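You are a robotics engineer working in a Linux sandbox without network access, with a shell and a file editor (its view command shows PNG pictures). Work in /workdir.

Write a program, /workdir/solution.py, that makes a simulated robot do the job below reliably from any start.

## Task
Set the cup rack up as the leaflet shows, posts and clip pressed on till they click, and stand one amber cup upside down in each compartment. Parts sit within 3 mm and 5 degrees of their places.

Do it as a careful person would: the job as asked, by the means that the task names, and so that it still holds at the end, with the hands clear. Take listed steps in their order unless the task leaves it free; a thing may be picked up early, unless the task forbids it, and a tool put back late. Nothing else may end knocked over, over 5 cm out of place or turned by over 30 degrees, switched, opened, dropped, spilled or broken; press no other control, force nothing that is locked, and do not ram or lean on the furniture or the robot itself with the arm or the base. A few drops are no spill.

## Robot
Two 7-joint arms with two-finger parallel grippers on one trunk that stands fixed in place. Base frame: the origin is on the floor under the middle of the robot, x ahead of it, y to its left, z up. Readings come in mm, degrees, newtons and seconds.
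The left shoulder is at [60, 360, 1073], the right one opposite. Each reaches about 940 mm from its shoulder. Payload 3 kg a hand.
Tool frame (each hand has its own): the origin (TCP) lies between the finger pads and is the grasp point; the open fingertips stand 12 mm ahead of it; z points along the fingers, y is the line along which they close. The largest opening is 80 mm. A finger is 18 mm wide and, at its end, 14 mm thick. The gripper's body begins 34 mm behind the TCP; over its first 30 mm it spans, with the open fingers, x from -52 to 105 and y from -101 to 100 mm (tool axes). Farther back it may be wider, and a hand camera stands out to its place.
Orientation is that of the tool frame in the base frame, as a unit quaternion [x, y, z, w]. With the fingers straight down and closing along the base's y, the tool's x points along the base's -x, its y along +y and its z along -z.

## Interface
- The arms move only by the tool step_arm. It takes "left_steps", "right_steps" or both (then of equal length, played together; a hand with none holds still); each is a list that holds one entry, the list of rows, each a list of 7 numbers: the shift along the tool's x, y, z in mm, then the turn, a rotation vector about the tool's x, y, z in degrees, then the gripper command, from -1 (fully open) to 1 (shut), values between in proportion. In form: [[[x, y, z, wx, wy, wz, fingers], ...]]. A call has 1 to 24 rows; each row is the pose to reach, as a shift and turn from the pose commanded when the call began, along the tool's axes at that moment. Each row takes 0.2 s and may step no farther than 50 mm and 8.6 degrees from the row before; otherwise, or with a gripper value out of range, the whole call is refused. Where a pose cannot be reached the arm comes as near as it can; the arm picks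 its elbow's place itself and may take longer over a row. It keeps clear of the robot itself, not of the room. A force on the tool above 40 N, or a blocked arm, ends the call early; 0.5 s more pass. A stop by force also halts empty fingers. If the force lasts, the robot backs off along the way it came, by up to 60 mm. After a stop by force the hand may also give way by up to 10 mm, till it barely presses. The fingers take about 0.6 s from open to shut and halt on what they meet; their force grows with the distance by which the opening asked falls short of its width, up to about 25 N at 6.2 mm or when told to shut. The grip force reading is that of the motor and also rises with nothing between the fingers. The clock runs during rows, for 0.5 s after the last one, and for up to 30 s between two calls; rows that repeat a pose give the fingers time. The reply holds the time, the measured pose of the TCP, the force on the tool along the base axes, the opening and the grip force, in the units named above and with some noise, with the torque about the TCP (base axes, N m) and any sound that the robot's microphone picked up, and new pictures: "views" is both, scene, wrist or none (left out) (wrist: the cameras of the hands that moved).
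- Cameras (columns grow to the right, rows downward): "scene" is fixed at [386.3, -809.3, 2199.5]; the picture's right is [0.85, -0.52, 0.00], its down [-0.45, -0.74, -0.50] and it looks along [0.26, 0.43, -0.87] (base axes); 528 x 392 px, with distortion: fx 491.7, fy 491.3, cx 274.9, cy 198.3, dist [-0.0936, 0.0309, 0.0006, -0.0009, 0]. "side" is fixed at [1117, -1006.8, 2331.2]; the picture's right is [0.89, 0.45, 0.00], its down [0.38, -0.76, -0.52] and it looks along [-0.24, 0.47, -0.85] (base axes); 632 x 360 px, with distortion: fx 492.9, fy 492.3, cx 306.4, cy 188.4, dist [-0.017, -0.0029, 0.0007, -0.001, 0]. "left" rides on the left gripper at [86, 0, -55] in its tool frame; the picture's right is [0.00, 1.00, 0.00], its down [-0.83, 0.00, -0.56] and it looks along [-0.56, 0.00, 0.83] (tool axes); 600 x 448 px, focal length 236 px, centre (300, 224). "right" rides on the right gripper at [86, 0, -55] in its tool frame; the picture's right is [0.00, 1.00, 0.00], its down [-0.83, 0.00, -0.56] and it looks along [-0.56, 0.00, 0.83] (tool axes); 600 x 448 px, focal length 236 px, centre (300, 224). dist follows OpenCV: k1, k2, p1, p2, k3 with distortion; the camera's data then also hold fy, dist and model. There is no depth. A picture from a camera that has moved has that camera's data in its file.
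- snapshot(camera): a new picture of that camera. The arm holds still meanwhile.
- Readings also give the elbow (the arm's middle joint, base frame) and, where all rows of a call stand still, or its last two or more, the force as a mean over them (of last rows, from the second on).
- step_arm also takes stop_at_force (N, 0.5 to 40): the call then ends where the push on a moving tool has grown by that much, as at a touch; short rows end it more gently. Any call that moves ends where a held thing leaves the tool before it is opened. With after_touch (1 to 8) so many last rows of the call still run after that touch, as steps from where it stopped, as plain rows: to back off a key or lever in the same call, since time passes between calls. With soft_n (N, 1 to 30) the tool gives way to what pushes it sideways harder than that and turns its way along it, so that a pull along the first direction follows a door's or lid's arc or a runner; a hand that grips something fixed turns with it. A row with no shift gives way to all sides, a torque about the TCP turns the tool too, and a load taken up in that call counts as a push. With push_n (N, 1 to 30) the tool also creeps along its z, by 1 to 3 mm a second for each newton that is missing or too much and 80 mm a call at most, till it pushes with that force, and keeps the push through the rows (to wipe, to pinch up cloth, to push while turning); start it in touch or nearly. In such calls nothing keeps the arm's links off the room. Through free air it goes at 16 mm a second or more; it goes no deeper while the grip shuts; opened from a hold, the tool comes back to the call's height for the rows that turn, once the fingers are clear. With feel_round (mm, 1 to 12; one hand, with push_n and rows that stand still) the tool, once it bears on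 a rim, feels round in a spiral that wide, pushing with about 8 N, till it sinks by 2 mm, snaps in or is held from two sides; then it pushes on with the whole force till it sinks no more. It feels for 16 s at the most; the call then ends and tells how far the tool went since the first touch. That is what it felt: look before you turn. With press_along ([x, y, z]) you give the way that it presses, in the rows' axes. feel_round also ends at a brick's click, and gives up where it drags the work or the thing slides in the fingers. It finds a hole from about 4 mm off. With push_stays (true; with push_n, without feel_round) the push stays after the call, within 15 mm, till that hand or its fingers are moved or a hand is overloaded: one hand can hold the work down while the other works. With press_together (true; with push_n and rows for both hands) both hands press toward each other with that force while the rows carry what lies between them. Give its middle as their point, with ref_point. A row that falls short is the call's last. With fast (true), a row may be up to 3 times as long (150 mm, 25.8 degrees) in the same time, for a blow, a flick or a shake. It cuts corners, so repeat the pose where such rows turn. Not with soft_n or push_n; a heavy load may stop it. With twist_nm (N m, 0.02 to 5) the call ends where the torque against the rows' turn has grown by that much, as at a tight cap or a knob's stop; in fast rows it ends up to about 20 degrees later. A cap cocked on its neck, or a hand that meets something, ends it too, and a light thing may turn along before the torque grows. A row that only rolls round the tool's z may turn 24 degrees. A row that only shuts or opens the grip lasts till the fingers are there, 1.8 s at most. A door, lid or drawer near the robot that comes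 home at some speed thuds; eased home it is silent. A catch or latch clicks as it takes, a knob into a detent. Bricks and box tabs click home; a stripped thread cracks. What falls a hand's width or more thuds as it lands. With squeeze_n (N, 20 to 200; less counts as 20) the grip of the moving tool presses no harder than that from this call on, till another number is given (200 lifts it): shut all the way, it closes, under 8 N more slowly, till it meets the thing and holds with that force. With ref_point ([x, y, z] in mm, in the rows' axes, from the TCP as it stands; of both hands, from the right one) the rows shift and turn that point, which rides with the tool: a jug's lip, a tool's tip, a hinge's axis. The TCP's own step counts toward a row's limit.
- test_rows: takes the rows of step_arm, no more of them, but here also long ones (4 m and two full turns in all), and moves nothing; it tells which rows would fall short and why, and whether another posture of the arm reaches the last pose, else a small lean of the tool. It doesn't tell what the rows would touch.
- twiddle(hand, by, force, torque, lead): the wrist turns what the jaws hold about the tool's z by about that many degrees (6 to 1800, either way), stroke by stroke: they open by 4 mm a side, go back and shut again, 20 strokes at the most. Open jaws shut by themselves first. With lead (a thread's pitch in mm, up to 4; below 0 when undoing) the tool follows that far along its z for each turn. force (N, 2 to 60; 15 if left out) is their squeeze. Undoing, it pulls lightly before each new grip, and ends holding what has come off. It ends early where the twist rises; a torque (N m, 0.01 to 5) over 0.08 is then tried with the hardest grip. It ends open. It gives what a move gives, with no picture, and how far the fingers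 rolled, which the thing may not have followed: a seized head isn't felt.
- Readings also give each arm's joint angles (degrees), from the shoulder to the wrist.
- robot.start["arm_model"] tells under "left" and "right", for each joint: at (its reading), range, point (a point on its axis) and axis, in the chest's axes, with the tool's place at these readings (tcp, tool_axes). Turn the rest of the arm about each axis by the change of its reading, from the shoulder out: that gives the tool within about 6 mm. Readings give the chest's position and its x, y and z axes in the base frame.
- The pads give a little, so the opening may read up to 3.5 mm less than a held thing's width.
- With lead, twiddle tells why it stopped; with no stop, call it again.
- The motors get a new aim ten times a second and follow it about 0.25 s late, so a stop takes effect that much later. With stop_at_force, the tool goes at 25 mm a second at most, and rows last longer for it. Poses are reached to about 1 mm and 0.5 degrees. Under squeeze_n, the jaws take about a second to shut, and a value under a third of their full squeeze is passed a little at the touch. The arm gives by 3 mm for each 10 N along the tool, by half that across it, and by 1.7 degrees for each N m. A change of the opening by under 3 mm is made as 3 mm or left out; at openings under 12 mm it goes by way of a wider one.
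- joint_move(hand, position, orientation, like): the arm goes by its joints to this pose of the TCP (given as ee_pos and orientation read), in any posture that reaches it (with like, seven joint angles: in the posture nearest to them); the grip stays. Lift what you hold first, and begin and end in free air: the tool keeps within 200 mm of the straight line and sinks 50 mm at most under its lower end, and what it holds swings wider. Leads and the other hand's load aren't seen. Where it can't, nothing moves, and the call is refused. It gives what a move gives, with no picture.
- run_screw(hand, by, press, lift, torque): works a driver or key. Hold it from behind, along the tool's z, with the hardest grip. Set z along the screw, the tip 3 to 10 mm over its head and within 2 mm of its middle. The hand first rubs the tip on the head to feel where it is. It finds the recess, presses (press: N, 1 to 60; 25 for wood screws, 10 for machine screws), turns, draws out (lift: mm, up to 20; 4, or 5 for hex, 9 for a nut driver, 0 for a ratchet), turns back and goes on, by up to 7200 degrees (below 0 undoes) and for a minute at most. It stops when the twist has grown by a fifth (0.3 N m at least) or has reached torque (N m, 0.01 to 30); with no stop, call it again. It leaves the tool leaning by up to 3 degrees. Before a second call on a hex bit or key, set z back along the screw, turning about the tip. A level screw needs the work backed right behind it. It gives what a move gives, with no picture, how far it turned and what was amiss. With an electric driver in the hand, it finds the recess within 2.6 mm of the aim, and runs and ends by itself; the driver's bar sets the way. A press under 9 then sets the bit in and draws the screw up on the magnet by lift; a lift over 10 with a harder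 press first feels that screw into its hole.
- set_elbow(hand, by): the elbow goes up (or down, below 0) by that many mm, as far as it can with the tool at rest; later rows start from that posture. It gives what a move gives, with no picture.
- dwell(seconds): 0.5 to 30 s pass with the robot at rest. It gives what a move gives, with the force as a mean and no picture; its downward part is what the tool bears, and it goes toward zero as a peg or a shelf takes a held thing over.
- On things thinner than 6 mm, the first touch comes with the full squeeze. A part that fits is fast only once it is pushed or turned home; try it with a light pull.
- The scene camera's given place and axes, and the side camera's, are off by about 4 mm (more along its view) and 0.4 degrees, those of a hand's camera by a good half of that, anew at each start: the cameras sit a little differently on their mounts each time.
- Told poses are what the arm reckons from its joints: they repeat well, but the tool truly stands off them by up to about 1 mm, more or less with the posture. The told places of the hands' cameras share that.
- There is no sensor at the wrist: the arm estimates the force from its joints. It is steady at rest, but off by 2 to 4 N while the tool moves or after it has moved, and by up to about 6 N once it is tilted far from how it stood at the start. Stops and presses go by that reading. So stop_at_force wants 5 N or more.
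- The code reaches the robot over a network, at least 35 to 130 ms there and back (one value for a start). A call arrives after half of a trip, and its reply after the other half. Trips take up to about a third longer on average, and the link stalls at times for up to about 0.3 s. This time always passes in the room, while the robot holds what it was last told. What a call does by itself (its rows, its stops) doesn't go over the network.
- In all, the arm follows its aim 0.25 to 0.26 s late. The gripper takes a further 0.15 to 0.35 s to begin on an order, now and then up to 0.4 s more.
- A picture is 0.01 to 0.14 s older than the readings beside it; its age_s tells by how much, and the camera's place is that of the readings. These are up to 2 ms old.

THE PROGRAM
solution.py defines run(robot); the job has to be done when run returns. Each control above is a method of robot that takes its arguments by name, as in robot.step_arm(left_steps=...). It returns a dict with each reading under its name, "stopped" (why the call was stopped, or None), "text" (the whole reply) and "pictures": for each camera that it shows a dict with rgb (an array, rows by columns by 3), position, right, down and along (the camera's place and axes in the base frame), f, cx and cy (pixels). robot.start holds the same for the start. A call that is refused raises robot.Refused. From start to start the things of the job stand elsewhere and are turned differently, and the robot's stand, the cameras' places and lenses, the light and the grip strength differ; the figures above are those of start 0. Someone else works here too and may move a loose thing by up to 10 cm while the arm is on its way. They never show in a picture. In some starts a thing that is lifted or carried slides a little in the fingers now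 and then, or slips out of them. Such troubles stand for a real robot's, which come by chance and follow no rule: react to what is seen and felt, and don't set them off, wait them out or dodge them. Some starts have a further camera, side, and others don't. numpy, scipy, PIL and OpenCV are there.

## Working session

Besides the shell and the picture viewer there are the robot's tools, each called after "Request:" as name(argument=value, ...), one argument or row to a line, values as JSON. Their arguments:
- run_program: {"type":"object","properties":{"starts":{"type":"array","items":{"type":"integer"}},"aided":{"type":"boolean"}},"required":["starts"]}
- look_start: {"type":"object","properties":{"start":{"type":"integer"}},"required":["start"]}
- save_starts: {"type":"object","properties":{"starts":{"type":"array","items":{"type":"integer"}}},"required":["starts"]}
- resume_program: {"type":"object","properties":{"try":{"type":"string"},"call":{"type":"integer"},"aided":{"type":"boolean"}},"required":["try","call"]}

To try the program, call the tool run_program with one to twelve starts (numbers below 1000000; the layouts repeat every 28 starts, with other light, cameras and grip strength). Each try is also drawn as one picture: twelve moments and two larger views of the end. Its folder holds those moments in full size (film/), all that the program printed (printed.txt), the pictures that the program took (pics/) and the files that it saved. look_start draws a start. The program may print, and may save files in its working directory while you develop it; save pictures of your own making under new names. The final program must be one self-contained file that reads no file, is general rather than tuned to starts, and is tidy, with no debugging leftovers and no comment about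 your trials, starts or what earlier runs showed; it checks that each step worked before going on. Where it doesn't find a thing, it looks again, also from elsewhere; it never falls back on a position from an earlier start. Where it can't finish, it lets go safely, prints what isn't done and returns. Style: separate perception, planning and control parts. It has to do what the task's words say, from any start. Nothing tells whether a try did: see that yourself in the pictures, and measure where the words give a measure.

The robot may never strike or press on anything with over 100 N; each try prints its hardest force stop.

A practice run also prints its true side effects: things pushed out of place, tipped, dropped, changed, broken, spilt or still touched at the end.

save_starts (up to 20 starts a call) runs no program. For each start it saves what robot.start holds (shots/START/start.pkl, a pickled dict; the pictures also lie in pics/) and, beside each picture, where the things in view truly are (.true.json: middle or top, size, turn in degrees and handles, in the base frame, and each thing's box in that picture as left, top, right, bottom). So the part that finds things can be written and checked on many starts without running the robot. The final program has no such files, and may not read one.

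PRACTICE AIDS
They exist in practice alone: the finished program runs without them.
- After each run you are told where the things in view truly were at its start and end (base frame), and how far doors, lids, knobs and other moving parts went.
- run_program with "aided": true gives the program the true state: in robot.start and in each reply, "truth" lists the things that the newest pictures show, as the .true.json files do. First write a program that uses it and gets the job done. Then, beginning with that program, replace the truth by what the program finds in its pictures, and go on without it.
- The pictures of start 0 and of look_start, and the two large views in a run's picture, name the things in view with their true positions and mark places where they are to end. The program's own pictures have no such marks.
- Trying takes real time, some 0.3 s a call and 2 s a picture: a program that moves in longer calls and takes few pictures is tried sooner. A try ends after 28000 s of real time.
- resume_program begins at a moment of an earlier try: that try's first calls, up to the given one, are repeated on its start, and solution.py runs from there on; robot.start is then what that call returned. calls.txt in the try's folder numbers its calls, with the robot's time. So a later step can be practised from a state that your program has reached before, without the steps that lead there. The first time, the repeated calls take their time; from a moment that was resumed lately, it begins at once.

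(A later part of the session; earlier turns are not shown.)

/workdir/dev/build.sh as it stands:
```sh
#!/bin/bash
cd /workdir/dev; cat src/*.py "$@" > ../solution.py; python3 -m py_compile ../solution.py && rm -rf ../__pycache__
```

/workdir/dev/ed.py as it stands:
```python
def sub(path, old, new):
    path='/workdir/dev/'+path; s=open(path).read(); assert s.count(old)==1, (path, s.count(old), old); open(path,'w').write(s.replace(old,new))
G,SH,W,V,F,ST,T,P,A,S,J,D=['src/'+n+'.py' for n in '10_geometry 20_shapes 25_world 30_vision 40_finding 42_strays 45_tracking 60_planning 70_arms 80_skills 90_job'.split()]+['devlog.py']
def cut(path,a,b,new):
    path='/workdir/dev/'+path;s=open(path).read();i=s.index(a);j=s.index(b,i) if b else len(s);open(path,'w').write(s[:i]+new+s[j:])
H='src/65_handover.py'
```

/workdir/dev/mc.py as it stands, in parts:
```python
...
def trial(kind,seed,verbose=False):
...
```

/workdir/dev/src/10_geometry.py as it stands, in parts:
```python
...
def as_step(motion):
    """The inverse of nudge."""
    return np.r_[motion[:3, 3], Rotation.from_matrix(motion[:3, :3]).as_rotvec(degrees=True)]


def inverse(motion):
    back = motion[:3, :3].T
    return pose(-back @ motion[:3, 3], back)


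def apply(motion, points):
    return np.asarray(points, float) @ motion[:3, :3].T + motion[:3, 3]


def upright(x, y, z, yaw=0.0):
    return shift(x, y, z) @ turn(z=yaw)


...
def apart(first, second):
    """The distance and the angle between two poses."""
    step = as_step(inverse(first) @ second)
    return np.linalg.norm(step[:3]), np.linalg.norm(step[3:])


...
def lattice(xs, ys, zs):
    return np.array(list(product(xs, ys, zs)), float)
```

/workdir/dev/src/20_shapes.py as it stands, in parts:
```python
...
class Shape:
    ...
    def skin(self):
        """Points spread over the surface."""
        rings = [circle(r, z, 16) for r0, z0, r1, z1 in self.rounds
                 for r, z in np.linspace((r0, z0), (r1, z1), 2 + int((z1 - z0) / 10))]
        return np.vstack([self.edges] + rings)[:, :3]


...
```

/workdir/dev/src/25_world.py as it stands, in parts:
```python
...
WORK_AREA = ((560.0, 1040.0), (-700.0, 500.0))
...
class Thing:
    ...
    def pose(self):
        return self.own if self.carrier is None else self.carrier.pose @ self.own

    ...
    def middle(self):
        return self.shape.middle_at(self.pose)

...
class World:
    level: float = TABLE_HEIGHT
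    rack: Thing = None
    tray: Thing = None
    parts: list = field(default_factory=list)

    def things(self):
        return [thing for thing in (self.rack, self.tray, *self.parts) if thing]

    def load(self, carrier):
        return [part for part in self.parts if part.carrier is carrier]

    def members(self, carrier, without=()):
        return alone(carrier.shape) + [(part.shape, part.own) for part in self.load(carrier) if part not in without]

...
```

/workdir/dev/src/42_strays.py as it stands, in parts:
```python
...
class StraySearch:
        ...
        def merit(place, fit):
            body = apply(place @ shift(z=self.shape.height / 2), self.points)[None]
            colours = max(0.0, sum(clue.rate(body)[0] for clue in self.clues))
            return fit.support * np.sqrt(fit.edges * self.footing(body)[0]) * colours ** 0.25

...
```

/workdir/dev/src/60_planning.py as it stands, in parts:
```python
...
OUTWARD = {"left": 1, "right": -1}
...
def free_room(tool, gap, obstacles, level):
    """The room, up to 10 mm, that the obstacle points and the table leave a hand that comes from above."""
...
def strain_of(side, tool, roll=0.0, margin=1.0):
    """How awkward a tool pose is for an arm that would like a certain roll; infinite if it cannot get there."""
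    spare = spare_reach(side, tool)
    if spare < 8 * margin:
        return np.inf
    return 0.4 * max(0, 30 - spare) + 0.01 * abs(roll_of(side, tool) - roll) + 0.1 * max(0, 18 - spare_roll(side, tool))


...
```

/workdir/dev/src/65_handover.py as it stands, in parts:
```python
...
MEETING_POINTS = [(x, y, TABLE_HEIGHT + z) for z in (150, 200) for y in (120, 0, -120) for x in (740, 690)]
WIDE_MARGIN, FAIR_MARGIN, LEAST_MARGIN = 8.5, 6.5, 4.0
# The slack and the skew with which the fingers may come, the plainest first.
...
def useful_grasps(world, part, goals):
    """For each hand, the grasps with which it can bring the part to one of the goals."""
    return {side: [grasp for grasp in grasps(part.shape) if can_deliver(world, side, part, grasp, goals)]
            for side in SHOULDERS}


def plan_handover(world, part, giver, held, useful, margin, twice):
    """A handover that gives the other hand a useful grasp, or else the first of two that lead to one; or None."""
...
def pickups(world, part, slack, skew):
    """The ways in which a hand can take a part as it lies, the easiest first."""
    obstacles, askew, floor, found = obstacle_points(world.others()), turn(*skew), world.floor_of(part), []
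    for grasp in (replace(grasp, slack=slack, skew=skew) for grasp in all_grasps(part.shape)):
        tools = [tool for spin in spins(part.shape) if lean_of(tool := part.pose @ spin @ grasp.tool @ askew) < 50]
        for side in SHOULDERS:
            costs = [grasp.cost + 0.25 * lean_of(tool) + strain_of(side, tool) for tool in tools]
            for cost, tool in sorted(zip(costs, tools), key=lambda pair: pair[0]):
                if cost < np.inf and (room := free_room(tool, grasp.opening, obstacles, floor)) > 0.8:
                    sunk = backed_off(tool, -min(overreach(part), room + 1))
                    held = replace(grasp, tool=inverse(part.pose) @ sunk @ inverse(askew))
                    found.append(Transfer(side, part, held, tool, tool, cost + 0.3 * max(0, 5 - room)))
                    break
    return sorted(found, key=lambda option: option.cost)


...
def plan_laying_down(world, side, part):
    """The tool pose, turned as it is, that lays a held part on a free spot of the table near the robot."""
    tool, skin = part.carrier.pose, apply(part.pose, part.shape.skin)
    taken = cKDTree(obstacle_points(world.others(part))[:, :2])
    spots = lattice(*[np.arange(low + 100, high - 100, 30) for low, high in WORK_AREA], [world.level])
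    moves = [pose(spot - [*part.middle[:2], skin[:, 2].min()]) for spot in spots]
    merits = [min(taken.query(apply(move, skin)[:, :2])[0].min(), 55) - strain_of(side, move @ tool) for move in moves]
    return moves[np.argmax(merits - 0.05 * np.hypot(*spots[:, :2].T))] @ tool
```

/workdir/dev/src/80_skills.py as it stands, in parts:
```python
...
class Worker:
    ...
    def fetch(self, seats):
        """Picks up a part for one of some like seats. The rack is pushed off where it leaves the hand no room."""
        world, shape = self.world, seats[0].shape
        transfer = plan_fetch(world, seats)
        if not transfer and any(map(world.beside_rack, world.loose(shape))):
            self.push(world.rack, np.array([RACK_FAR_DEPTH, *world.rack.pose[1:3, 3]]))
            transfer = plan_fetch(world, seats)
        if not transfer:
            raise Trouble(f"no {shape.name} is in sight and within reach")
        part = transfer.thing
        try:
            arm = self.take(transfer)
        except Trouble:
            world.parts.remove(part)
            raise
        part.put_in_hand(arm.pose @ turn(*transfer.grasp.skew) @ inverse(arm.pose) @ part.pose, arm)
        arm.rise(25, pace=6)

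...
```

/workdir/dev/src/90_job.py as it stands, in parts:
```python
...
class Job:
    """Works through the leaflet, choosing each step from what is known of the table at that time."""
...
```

```bash
cd /workdir/dev; sed -n 60,162p src/20_shapes.py
```

```text
        polyline([(ia, 0, top), (ia, b - 20, top), (a - 20, b - 20, top), (a - 20, ib, top), (0, ib, top)], 3,
                 bright=(1, 1, 0)),
        moved(circle(5.6, top, 12, bright_outside=1), *SOCKET),
        line((a, b, 3), (a, b, top), 6),
    ]
    mesh_x, mesh_y = CELL[0] / 5, CELL[1] / 6
    for i, j, side in product(range(1, 8, 2), range(0, 9, 2), (-1, 1)):
        x, y = i * mesh_x, (j + 0.5) * mesh_y
        quarter.append([[x + side * (mesh_x / 2 - 2), y, RACK_FLOOR, 0, 1, 0, side, 0, 0],
                        [x, y + side * (mesh_y / 2 - 2), RACK_FLOOR, 1, 0, 0, 0, side, 0]])
    solids = [box((s * ia, s * a), (-b, b), (0, top)) for s in (-1, 1)]
    solids += [box((-a, a), (s * ib, s * b), (0, top)) for s in (-1, 1)]
    solids += [box((s * (a - 20), s * a), (t * (b - 20), t * b), (0, top)) for s in (-1, 1) for t in (-1, 1)]
    solids.append(box((-a, a), (-b, b), (0, RACK_FLOOR - 1)))
    rim = mirrored(moved(polyline([(a - 3, 20, top), (a - 3, b - 3, top), (0, b - 3, top)], 14), z=-12), 0, 1)
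    return Shape("rack", "tan", solids, mirrored(np.vstack(quarter), 0, 1), rim[:, :3], height=top)


def tray_shape():
    """A plate with forks for the dividers, rings for the posts and a rib for the clip."""
    (a, b), top = TRAY_HALF, TRAY_HEIGHT
    edges = [mirrored(np.vstack([line((a, 0, top), (a, b - 14, top)), line((0, b, top), (a - 14, b, top))]), 0, 1)]
    edges += [moved(circle(8, top + POST_PEG, 8), FRONT_ROW, y) for y in RINGS]
    edges += [moved(line((0, -23, 18), (0, 23, 18), 6), FRONT_ROW + x, RIB, top) for x in (-3, 3)]
    edges += [moved(mirrored(line((5, 88, 14), (5, 104, 14), 5), 0, 1), x, 0, top) for x in FORK_ROWS]
    rim = mirrored(polyline([(a - 6, 0, top), (a - 6, b - 6, top), (0, b - 6, top)], 14), 0, 1)
    return Shape("tray", "orange", [box((-a, a), (-b, b), (0, top))], np.vstack(edges), rim[:, :3], height=top)


def divider_shape(name, colour, half, cell, notches_up):
    top, notch = DIVIDER_HEIGHT, cell / 2
    profile = [(0, top), (notch - 4.8, top), (notch - 2.3, top - 4), (notch - 2.3, top / 2),
               (notch + 2.3, top / 2), (notch + 2.3, top - 4), (notch + 4.8, top), (half - 3, top),
               (half, top - 3), (half, 3), (half - 3, 0), (0, 0)]
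    corners = [(2, y, z if notches_up else top - z) for y, z in profile]
    edges = [polyline(corners, 3)] + [line((0, y, z), (2, y, z)) for _, y, z in corners[1:-1]]
    angles = np.radians([0, 45, 90, 135, 180])
    arch = np.c_[np.zeros(5), 5.5 * np.cos(angles), 5.5 + 5.5 * np.sin(angles)]
    window = polyline([*arch, *-arch, arch[0]], 5)
    windows = [moved(window, 2, y, top / 2) for y in (19, cell - 19, cell, cell + 19)]
    windows.append(moved(window[window[:, 1] > 0], 2, 0, top / 2))
    body = lattice([0], np.linspace(4 - half, half - 4, 20), (5, top - 5))
    return Shape(name, colour, [box((-2, 2), (-half, half), (0, top))], mirrored(np.vstack(edges), 0, 1), body,
                 windows=mirrored(np.vstack(windows), 0, 1), width=4.0, height=top)


def post_shape():
    rounds = ((4.7, 1.5, 4.7, POST_PEG), (8.8, POST_PEG, 8.8, POST_SHOULDER), (4.7, POST_SHOULDER, 4.7, POST_HEIGHT))
    edges = np.vstack([circle(8.8, POST_PEG, 24), circle(8.8, POST_SHOULDER, 24), circle(4.7, POST_HEIGHT, 14)])
    return Shape("post", "green", [frustum(*section) for section in rounds], edges,
                 lattice((-4, 4), (-4, 4), np.linspace(15, 50, 6)), rounds, width=18.0, height=POST_HEIGHT)


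def clip_shape():
    side, slot, half, top = 6.5, 3.4, CLIP_HALF, CLIP_HEIGHT
    edges = np.vstack([polyline([(side, 0, 0), (side, half, 0), (side, half, top), (side, 0, top)], 2),
                       polyline([(0, half, CLIP_LEGS), (slot, half, CLIP_LEGS), (slot, half, 3)], 2),
                       line((0, half, top), (side, half, top), 1.5)])
    solids = [box((-side, side), (-half, half), (CLIP_LEGS, top))]
    solids += [box((s * slot, s * side), (-half, half), (0, top)) for s in (-1, 1)]
    return Shape("clip", "red", solids, mirrored(edges, 0, 1),
                 lattice((-4.5, 4.5), np.linspace(-16, 16, 5), (6, 16, 26)), width=2 * side, height=top)


def cup_shape():
    wall = (27.9, 0.7, CUP_TOP_RADIUS, CUP_HEIGHT - 0.7)
    edges = np.vstack([circle(*wall[:2], 48), circle(*wall[2:], 56)])
    body = np.vstack([circle(17, z, 8) for z in (15, 40, 65, 88)])[:, :3]
    return Shape("cup", "amber", [frustum(*wall)], edges, body, (wall,), width=47.0, height=CUP_HEIGHT, glossy=True)


RACK, TRAY, POST, CLIP, CUP = rack_shape(), tray_shape(), post_shape(), clip_shape(), cup_shape()
LONG_DIVIDER = divider_shape("long divider", "grey", 128.0, CELL[1], notches_up=True)
SHORT_DIVIDER = divider_shape("short divider", "blue", 108.0, CELL[0], notches_up=False)
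DIVIDERS, PUSH_FITS = (LONG_DIVIDER, SHORT_DIVIDER), (POST, CLIP)


@lru_cache(maxsize=64)
def hand_solids(gap, with_camera=True):
    """The hand in its tool frame."""
    half = gap / 2
    solids = [box((-12, 12), (-101, 101), (-46, -34)), box((-19, 19), (-101, 101), (-112, -44)),
              box((-53, -28), (-24, 24), (-82, -41)), frustum(48, -270, 48, -105)]
    for s in (-1, 1):
        solids += [box((-9, 9), (s * half, s * (half + 14)), (-6, 12)),
                   box((-10, 10), (s * (half + 8), s * (half + 21)), (-16, -6)),
                   box((-11, 11), (s * (half + 11), s * (half + 27)), (-34, -15))]
    if with_camera:
        solids += [box((70, 112), (-15, 15), (-84, -46)), box((20, 80), (-10, 10), (-100, -66))]
    return solids


def pads_shape(gap):
    """The edges of the finger pads that a hand's own camera sees."""
    y = gap / 2
    edges = [line((5.6, y + 1, 11.4), (5.6, y + 8.5, 11.4), 0.8, (0, 0, 1)),
             line((8.75, y + 9.5, -5), (8.75, y + 9.5, 8), 1.2, (0, 1, 0)),
             line((-8.75, y + 0.1, -5.5), (-8.75, y + 0.1, 0), 1.0, (0, -1, 0)),
             line((-8.75, y + 1, -6.1), (-8.75, y + 7.5, -6.25), 0.8, (-1, 0, 0)),
             line((-7.5, y + 8.7, -6), (7.5, y + 8.7, -6), 1.5, (0, 1, 0))]
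    return Shape("pads", "dark", [], mirrored(np.vstack(edges), 1))
```

```bash
cd /workdir/dev; cat src/42_strays.py; cat ../runs/020_start97/printed.txt | head -20
```

```text
# ======================================================================================
# Perception: finding a part that may lie in any way
# ======================================================================================

# For a part's colour: how far things of other colours, and the bare table, pass for it.
LOOKALIKES = {"grey": {"table": 1.0, "tan": 0.6, "orange": 0.0, "blue": 0.6, "red": 0.6},
              "amber": {"orange": 0.9, "red": 1.0}, "red": {"orange": 0.3, "amber": 1.0}}
CLUE_STEP = 2
STRAY_AREA = ((560.0, 960.0), (-680.0, 480.0))


class Clues:
    """What the pixels of a view say about a part that is not among the known things.

    A pixel speaks for the part where it has its colour unexpectedly, and against it where it has another.
    """

    def __init__(self, view, colour, level, others):
        rows, columns = np.mgrid[:view.raw.shape[0]:CLUE_STEP, :view.raw.shape[1]:CLUE_STEP]
        pixels = np.c_[columns.ravel(), rows.ravel()]
        spots = view.onto_level(pixels, level)
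        alike = {colour: 1.0, **LOOKALIKES.get(colour, {})}
        expected, free = np.full(len(spots), alike.get("table", 0.0)), view.sees(spots).astype(float)
        for shape, place in others:
            outline = view.project(apply(place, shape.skin))
            low, high = outline.min(axis=0) - 8, outline.max(axis=0) + 8
            near = np.flatnonzero(np.all((pixels > low) & (pixels < high), axis=1))
            halo = 2.5 * alike.get(shape.colour, 0)
            hits = first_hits(shape.solids, apply(inverse(place), view.eye), apply(inverse(place), spots[near]), halo)
            free[near] = np.minimum(free[near], hits)
            if shape.colour in alike:
                expected[near[hits < 1]] = alike[shape.colour]
        mask = 1 - np.max([view.mask(c) for c in COLOURS], axis=0) if colour == "grey" else view.mask(colour)
        mask = maximum_filter(mask, 1 if colour == "grey" else 3)
        votes = mask[rows, columns] * (2 - expected.reshape(rows.shape)) - 1
        depths = (free * np.linalg.norm(spots - view.eye, axis=1)).reshape(rows.shape)
        self.view, self.image = view, np.float32(np.dstack([votes, depths]))
        self.pixels = pixels[(cv2.blur(votes, (2, 2)).ravel() > 0.3) & (free > 0)]

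    def rate(self, bodies):
        """For bodies given by their points: the mean vote of the pixels on each, times the size of its silhouette."""
        pixels = self.view.project(bodies)
        votes, depths = np.moveaxis(sample(self.image, pixels / CLUE_STEP), -1, 0)
        distances = np.linalg.norm(bodies - self.view.eye, axis=2)
        x, y = np.moveaxis(pixels - pixels.mean(axis=1, keepdims=True), -1, 0) * distances / self.view.focal
        sizes = np.abs((x * x).mean(axis=1) * (y * y).mean(axis=1) - (x * y).mean(axis=1) ** 2) ** 0.25
        return sizes * (votes * (distances < depths + 8)).mean(axis=1)


class StraySearch:
    """A search in some views for a part that is not among the other (shape, pose)."""

    def __init__(self, views, shape, level, others):
        self.views, self.shape, self.level, self.others = views, shape, level, others
        self.random = np.random.default_rng(0)
        self.clues = [Clues(view, shape.colour, level, others) for view in views]
        points = np.vstack([self.random.permutation(shape.body)[:20], self.random.choice(shape.skin, 50)])
        self.points = (points - shape.height / 2 * UP) * (1 - 3 / np.ptp(shape.skin, axis=0))
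        self.heights = np.full(np.ptp(STRAY_AREA, axis=1).astype(int)[::-1] // 5, level + MAT_HEIGHT, np.float32)
        known = obstacle_points(others)
        columns, rows = np.clip(np.rint(self.on_map(known)), 0, np.array(self.heights.shape[::-1]) - 1).astype(int).T
        np.maximum.at(self.heights, (rows, columns), known[:, 2])
        self.heights = maximum_filter(self.heights, 3)

    @staticmethod
    def on_map(points):
        return (points[..., :2] - np.min(STRAY_AREA, axis=1)) / 5

    def footing(self, bodies):
        """For bodies given by their points: how likely each is at rest there, on the table or on a known thing."""
        heights = sample(self.heights, self.on_map(bodies))
        sunk, afloat = self.level - bodies[..., 2].min(axis=1), (bodies[..., 2] - heights).min(axis=1)
        return (np.median(heights, axis=1) > 0) * (1 - ramp(sunk, 0, 12)) * (1 - 0.5 * ramp(afloat, 6, 18))

    def rate(self, middles, turns):
        bodies = middles[:, None] + self.points @ turns.as_matrix().transpose(0, 2, 1)
        scores = sum(clue.rate(bodies) for clue in self.clues)
        return np.minimum(scores, scores * self.footing(bodies))

    def evolve(self, middles, turns, scale):
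        """Replaces each pose by the best of many that lie about `scale` away from it."""
        brood = 1500 // len(middles)
        parents = np.repeat(np.arange(len(middles)), brood)
        steps = self.random.normal(0, scale, (len(parents), 6)) * self.random.integers(0, 2, (len(parents), 6))
        steps[::brood] = 0
        levers = np.linalg.norm(np.cross(self.points[:, None], np.eye(3)), axis=2).mean(axis=0)
        middles, turns = middles[parents] + steps[:, :3], turns[parents] * Rotation.from_rotvec(steps[:, 3:] / levers)
        best = self.rate(middles, turns).reshape(-1, brood).argmax(axis=1) + np.arange(0, len(parents), brood)
        return middles[best], turns[best]

    def guesses(self, near=None):
        """The poses that the colours speak for, anywhere or near a point, the likeliest first."""
        middles = np.vstack([np.zeros((0, 3))] + [clue.view.onto_level(clue.pixels, self.level + height)
                                                  for clue in self.clues for height in (10, 25, 45, 65, 85)])
        if near is not None:
            middles = middles[np.linalg.norm(middles - near, axis=1) < 80]
        if not len(middles):
            return []
        middles = self.random.choice(middles, 12000)
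        angles = [self.random.choice(choice, len(middles))
                  for choice in (range(360), (-20, -10, 0, 0, 10, 20), (0, 30, 60, 90, 90))]
        turns = Rotation.from_euler("ZXY", np.transpose(angles), degrees=True)
        for count, scales in ((80, (14, 10, 10, 7, 7, 5)), (12, (7, 5, 4, 3, 3, 2, 2, 1.5, 1)), (12, ())):
            kept = spread_best(middles, self.rate(middles, turns), count, 12)
            middles, turns = middles[kept], turns[kept]
            for scale in scales:
                middles, turns = self.evolve(middles, turns, scale)
        return [pose(middle, rotation) @ shift(z=-self.shape.height / 2)
                for middle, rotation, score in zip(middles, turns.as_matrix(), self.rate(middles, turns)) if score > 0]

    def hints(self):
        """Up to two poses, well apart, that are worth a closer look."""
        guesses = self.guesses()
        middles = np.array([self.shape.middle_at(guess) for guess in guesses])
        return [guesses[k] for k in spread_best(middles, -np.arange(len(middles)), 2, 90)]

    def find(self, hint):
        """The pose near a hint that colours and edges agree on, or None."""
        def merit(place, fit):
            body = apply(place @ shift(z=self.shape.height / 2), self.points)[None]
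            colours = max(0.0, sum(clue.rate(body)[0] for clue in self.clues))
            return fit.support * np.sqrt(fit.edges * self.footing(body)[0]) * colours ** 0.25

        guesses = [hint, *self.guesses(self.shape.middle_at(hint))[:4]]
        results = [fit_free(self.views, self.shape, guess, self.others) for guess in guesses]
        for place, fit in sorted(results, key=lambda result: -merit(*result)):
            if merit(place, fit) > 4 and confirmed(self.views, self.shape, place, fit, self.others):
                return place
        return None


def spread_best(points, scores, count, spacing):
    """The indices of the best points that keep a distance from each other."""
    kept, left = [], np.argsort(-scores)
    while len(left) and len(kept) < count:
        kept.append(left[0])
        left = left[np.linalg.norm(points[left] - points[left[0]], axis=1) > spacing]
    return kept


def fit_free(views, shape, guess, others):
    """Fits a pose that may be off in every way, or upside down."""
    middle, results = shift(z=shape.height / 2), []
    sideways = (0, 3, 3, 14, 0, 0) if shape.rounds else (3, 0.2 * np.ptp(shape.skin[:, 1]), 3, 0, 0, 0)
    for place in (guess, guess @ middle @ turn(y=180) @ inverse(middle)):
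        for spans in ((6, 6, 8, 0, 0, 0), (3, 0, 3, 0, 14, 0), sideways, (3, 3, 5, 0, 0, 0)):
            place, fit = fit_pose(views, alone(shape), place, (5, 5, 5, 6, 8, 6), spans, others, place @ middle)
        results.append((place, fit))
    return max(results, key=lambda result: result[1].support)


drawing the rack near: the rack is not where it was
near right post: the load slipped in the left hand
near right post: no post is in sight and within reach
near right post: no post is in sight and within reach
near right post: no post is in sight and within reach
near right post: no post is in sight and within reach
near right post: no post is in sight and within reach
Not done: near right post; clip; far left cup; far middle cup; far right cup; middle left cup; middle middle cup; middle right cup; near left cup; near middle cup; near right cup
calls 273 wall 716
```

```bash
cd /workdir/dev; sed -n 1,22p src/20_shapes.py; grep -n "APPROACHES" -A1 src/65_handover.py | head; grep -n "FOUND\|guesses\|rescue" ../runs/020_start97/log.txt | cut -c1-200 | head; ls ../runs/020_start97/ ../runs/020_start97/film
```

```text
# ======================================================================================
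# Shapes of the kit and of the hands
#
# A thing's origin is the middle of its foot and z is up. The x axes of the rack and the
# tray point away from their fronts; dividers and the clip are long along y.
# ======================================================================================

RACK_HALF = (115.0, 135.0)
RACK_WALL, RACK_FLOOR, RACK_HEIGHT = 6.0, 6.0, 62.0
CELL = (218 / 3, 258 / 3)
SOCKET = (105.0, 125.0)
TRAY_HALF, TRAY_HEIGHT = (134.7, 140.0), 8.0
FORK_ROWS, FRONT_ROW, RINGS, RIB = (-38.0, 10.0, 58.0, 106.0), -100.0, (-38.0, 12.0, 62.0, 112.0), -102.0
DIVIDER_HEIGHT = 44.0
POST_PEG, POST_SHOULDER, POST_HEIGHT = 11.0, 55.0, 60.0
CLIP_HALF, CLIP_LEGS, CLIP_HEIGHT = 19.7, 18.0, 30.0
CUP_HEIGHT, CUP_TOP_RADIUS, MAT_HEIGHT = 92.0, 23.0, 10.0


@dataclass(eq=False)
class Shape:
    """What a thing looks like.
8:APPROACHES = [(15, (0, 0, 0)), (7, (0, 0, 0)), (9, (8, 0, 0)), (9, (-8, 0, 0)), (13, (0, 0, 14)), (13, (0, 0, -14)),
9-              (21, (0, 0, 28)), (21, (0, 0, -28)), (32, (0, 0, 45)), (32, (0, 0, -45))]
--
131:    for approach in APPROACHES:
132-        options = pickups(world, part, *approach)
369:   guesses post [184, 186, 188, 190, 192, 194] [607.9 -43.1 765.8] t65
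383:   guesses post [196, 198, 201, 203] [610.2 -35.2 756.4] t88 [608.  -26.9 767.6] t85
385:   FOUND post [196, 198, 201, 203] [609.5 -34.8 753.8] t91 true
387:   rescue none cpu 4.86
425:   rescue none cpu 4.89
463:   rescue none cpu 4.98
499:   rescue none cpu 4.97
537:   rescue none cpu 4.96
../runs/020_start97/:
calls.txt
film
film.png
log.txt
pics
printed.txt
solution.py
views

../runs/020_start97/film:
00_0s.png
01_24s.png
02_64s.png
03_94s.png
04_121s.png
05_152s.png
06_197s.png
07_251s.png
08_313s.png
09_391s.png
10_487s.png
11_584s.png
```

```bash
cd /workdir/dev; cat > e1.py <<'E'
from ed import *
sub(H,"(21, (0, 0, 28)), (21, (0, 0, -28)), (32, (0, 0, 45)), (32, (0, 0, -45))]","(21, (0, 0, 28)), (21, (0, 0, -28)), (32, (0, 0, 45)), (32, (0, 0, -45)),\n              (15, (22, 0, 0)), (15, (-22, 0, 0))]")
sub(H,'''    """The ways in which a hand can take a part as it lies, the easiest first."""''','''    """The ways in which a hand can take a part as it lies, but for those that have failed; the easiest first."""''')
sub(H,"                if cost < np.inf and (room := free_room(tool, grasp.opening, obstacles, floor)) > 0.8:","                if (cost < np.inf and all(max(apart(tool, failed)) > 8 for failed in world.failed_takes)\n                        and (room := free_room(tool, grasp.opening, obstacles, floor)) > 0.8):")
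sub(W,"    parts: list = field(default_factory=list)\n","    parts: list = field(default_factory=list)\n    failed_takes: list = field(default_factory=list)\n")
sub(S,"            world.parts.remove(part)\n            raise\n","            world.parts.remove(part)\n            world.failed_takes.append(transfer.take)\n            raise\n")
E
python3 e1.py; export OMP_NUM_THREADS=1; (timeout 560 python3 mc.py short = 31 23 > /tmp/m1.txt 2>&1; timeout 300 python3 mc.py long = 11 >> /tmp/m1.txt 2>&1) & timeout 560 python3 mc.py clip 0 20 > /tmp/m2.txt 2>&1; wait; cut -c1-250 /tmp/m1.txt /tmp/m2.txt
```

```text
ok   short31 n2 [761. 154. 763.] yaw-10 t117 L5/44 >  2s CLASH
ok   short23 n3 [868. 145. 748.] yaw-174 t79 L11/44 >  2s
== short 2 of 2 put down 0 3 s
ok   long11 n0 [674. 145. 759.] yaw167 t111 R14/44 >  3s
== long 1 of 1 put down 0 3 s
FAIL clip10 n8 [656.  53. 747.] yaw-156 t90 R0/30 down [ 660. -600.  747.] R0/39 down [ 660. -600.  747.] R0/39 down [ 660. -600.  747.] R0/39 down [ 660. -600.  747.] {'no clip is in sight and with': 6} 80s
== clip 19 of 20 put down 13 225 s
```

```bash
cd /workdir/dev; grep -n -i "clash" mock.py | cut -c1-260; cat > t12.py <<'E'
from mc import *
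import mc
o=lib.plan_rescue
def pr(w,p,g):
    r=o(w,p,g);u=useful_grasps(w,p,g)
    print('rescue',r.side,r.grasp.width,r.grasp.slack,r.grasp.skew,as_step(r.grasp.tool),{k:len(v) for k,v in u.items()},[bool(plan_handover(w,p,r.side,r.grasp,u,m,t)) for m,t in((FAIR_MARGIN,False),(FAIR_MARGIN,True),(LEAST_MARGIN,True))],file=sys.stderr);return r
lib.plan_rescue=pr
oh=Job.handling
def h(s,arm,due):
    print('  held',arm.side,as_step(inverse(s.world.load(arm)[0].own)),arm.gap,file=sys.stderr);return oh(s,arm,due)
Job.handling=h
print(trial('clip',10)[1][:100]);print(trial('clip',1)[1][:200])
E
OMP_NUM_THREADS=1 timeout 500 python3 t12.py 2>&1 | cut -c1-220
```

```text
15:                    if not arms_clear(h,[s.T[h]@prev],s.T[OTHER[h]],-10): s.clash=True
21:    R=Mock(n);tr=truth(n);R.clash=False;plans=[]
33:    print(n,'t',round(R.t),R.calls,R.looks,'spare',round(R.minspare,1),'CLASH'*R.clash,'cpu',round(time.time()-t),*plans)
rescue right 30.0 13 (0, 0, 14) [-4.5  -0.   15.   69.28 69.28 69.28] {'left': 3, 'right': 4} [False, False, False]
  held right [-4.89 -0.86 15.01 69.44 69.15 69.08] 29.0
rescue right 39.4 15 (0, 0, 0) [ -4.5    0.    15.   127.28  -0.   127.28] {'left': 3, 'right': 4} [False, False, False]
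  held right [ -4.26   0.    15.67 128.11  -0.   126.44] 38.4
rescue right 39.4 15 (0, 0, 0) [ -4.5    0.    15.   127.28  -0.   127.28] {'left': 3, 'right': 4} [False, False, False]
  held right [ -4.99   0.    14.72 126.94  -0.   127.62] 38.4
rescue right 39.4 15 (0, 0, 0) [ -4.5    0.    15.   127.28  -0.   127.28] {'left': 3, 'right': 4} [False, False, False]
  held right [ -4.99   0.    14.86 128.12  -0.   126.43] 38.4
rescue right 39.4 15 (0, 0, 0) [ -4.5    0.    15.   127.28  -0.   127.28] {'left': 3, 'right': 4} [False, False, False]
  held right [ -4.71   0.    14.9  126.18  -0.   128.37] 38.4
rescue right 39.4 15 (0, 0, 0) [ -4.5    0.    15.   127.28  -0.   127.28] {'left': 3, 'right': 4} [False, False, False]
  held right [ -4.42   0.    14.81 127.19  -0.   127.36] 38.4
rescue left 39.4 15 (0, 0, 0) [-4.24  0.   11.96 -0.   60.   -0.  ] {'left': 3, 'right': 4} [True, True, True]
  held left [-3.93  0.   11.81  0.   60.91  0.  ] 38.4
  held right [  -0.      0.17   27.35 -110.41 -110.41  -29.56] 12.0
clip10 n8 [656.  53. 747.] yaw-156 t90 R0/30 down [ 660. -600.  747.] R0/39 down [ 660. -600.  747.]
clip1 n8 [628.  57. 752.] yaw-83 t110 L12/39 >  1s CLASH
```

```bash
cd /workdir/dev; cat > e2.py <<'E'
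from ed import *
sub(H,'"""The tool pose, turned as it is, that lays a held part on a free spot of the table near the robot."""','"""The tool pose that lays a held part, turned another way, on a free spot of the table near the robot."""')
sub(H,"    moves = [pose(spot - [*part.middle[:2], skin[:, 2].min()]) for spot in spots]\n","    foot = np.array([*part.middle[:2], skin[:, 2].min()])\n    moves = [upright(*spot, yaw) @ pose(-foot) for spot in spots for yaw in (80, -80)]\n")
sub(H,"    merits = [min(taken.query(apply(move, skin)[:, :2])[0].min(), 55) - strain_of(side, move @ tool) for move in moves]\n    return moves[np.argmax(merits - 0.05 * np.hypot(*spots[:, :2].T))] @ tool\n",
"\n    def merit(move):\n        room = min(taken.query(apply(move, skin)[:, :2])[0].min(), 55)\n        return room - strain_of(side, move @ tool) - 0.05 * np.hypot(*apply(move, foot)[:2])\n\n    return max(moves, key=merit) @ tool\n")
E
python3 e2.py; export OMP_NUM_THREADS=1; (timeout 570 python3 mc.py clip 0 20 > /tmp/m1.txt 2>&1; timeout 300 python3 mc.py post 0 24 >> /tmp/m1.txt 2>&1) & timeout 570 python3 mc.py short,long 0 40 > /tmp/m2.txt 2>&1; wait; cut -c1-250 /tmp/m1.txt /tmp/m2.txt
```

```text
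FAIL clip7 n8 [673.  39. 751.] yaw18 t84 R7/30 down [ 720. -600.  747.] R0/39 down [ 660. -600.  747.] R0/30 down [ 720. -600.  747.] R0/39 down [ 660. -600.  747.] {'no clip is in sight and with': 6} 86s
FAIL clip14 n8 [669.  46. 747.] yaw21 t90 R0/30 down [ 720. -600.  747.] R0/39 down [ 660. -600.  747.] R0/30 down [ 720. -600.  747.] R0/39 down [ 660. -600.  747.] {'no clip is in sight and with': 6} 83s
== clip 18 of 20 put down 13 319 s
FAIL post16 n4 [880.  21. 749.] yaw33 t90 pushrack {'no post is in sight and with': 6} 12s
== post 23 of 24 put down 0 49 s
== short 40 of 40 put down 0 76 s
== long 40 of 40 put down 0 59 s
```

```bash
cd /workdir/dev; cat > e3.py <<'E'
from ed import *
sub(H,"    moves = [upright(*spot, yaw) @ pose(-foot) for spot in spots for yaw in (80, -80)]\n","    moves = [upright(*spot, -90 * OUTWARD[side]) @ pose(-foot) for spot in spots]\n")
sub(H,"held part, turned another way, on","held part, turned by a right angle, on")
E
python3 e3.py; export OMP_NUM_THREADS=1; (timeout 570 python3 mc.py clip 0 20 > /tmp/m1.txt 2>&1) & timeout 570 python3 mc.py cup,post 0 24 > /tmp/m2.txt 2>&1; wait; cut -c1-250 /tmp/m1.txt /tmp/m2.txt
```

```text
FAIL clip8 n8 [725.  48. 751.] yaw94 t69 R6/39 down [660.  30. 752.] R27/30 down [ 870. -120.  747.] pushrack {'no clip is in sight and with': 6} 16s
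== clip 19 of 20 put down 13 164 s
FAIL cup14 n9 [ 858. -169.  766.] yaw104 t93 pushrack {'no cup is in sight and withi': 6} 49s
FAIL cup16 n12 [ 901. -129.  766.] yaw-39 t93 pushrack {'no cup is in sight and withi': 6} 28s
== cup 22 of 24 put down 0 133 s
FAIL post16 n4 [880.  21. 749.] yaw33 t90 pushrack {'no post is in sight and with': 6} 12s
== post 23 of 24 put down 0 52 s
```

```bash
cd /workdir/dev; cat > e4.py <<'E'
from ed import *
sub(H,"    spots = lattice(*[np.arange(low + 100, high - 100, 30) for low, high in WORK_AREA], [world.level])\n","    spots = lattice(*[np.arange(low, high, 30) for low, high in LAYING_AREA], [world.level])\n")
sub(H,"WIDE_MARGIN, FAIR_MARGIN, LEAST_MARGIN =","LAYING_AREA = ((660.0, 790.0), (-600.0, 400.0))\nWIDE_MARGIN, FAIR_MARGIN, LEAST_MARGIN =")
E
python3 e4.py; export OMP_NUM_THREADS=1; (timeout 570 python3 mc.py clip 0 24 > /tmp/m1.txt 2>&1) & (./build.sh devlog.py; timeout 500 python3 mock.py 0 1 > /tmp/m2.txt 2>&1); wait; cut -c1-250 /tmp/m1.txt /tmp/m2.txt; awk 'length>120{print FILENAME": "FNR}' src/*.py
```

```text
== clip 24 of 24 put down 15 180 s
The rack is set up and filled.
0 t 508 201 100 spare 16.2  cpu 7 R1 L-1 R12 L1 L9 L7 L8 R2 L5 L0 L3 L1 R2 R1 R1 R1 R1 R1 R4 R4 R4
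The rack is set up and filled.
1 t 521 203 100 spare 18.8  cpu 6 R1 L-1 L15 L1 L9 L4 L7 R7 L5 L0 L3 L1 R2 R1 R1 R1 R1 R1 R4 R4 R4
```

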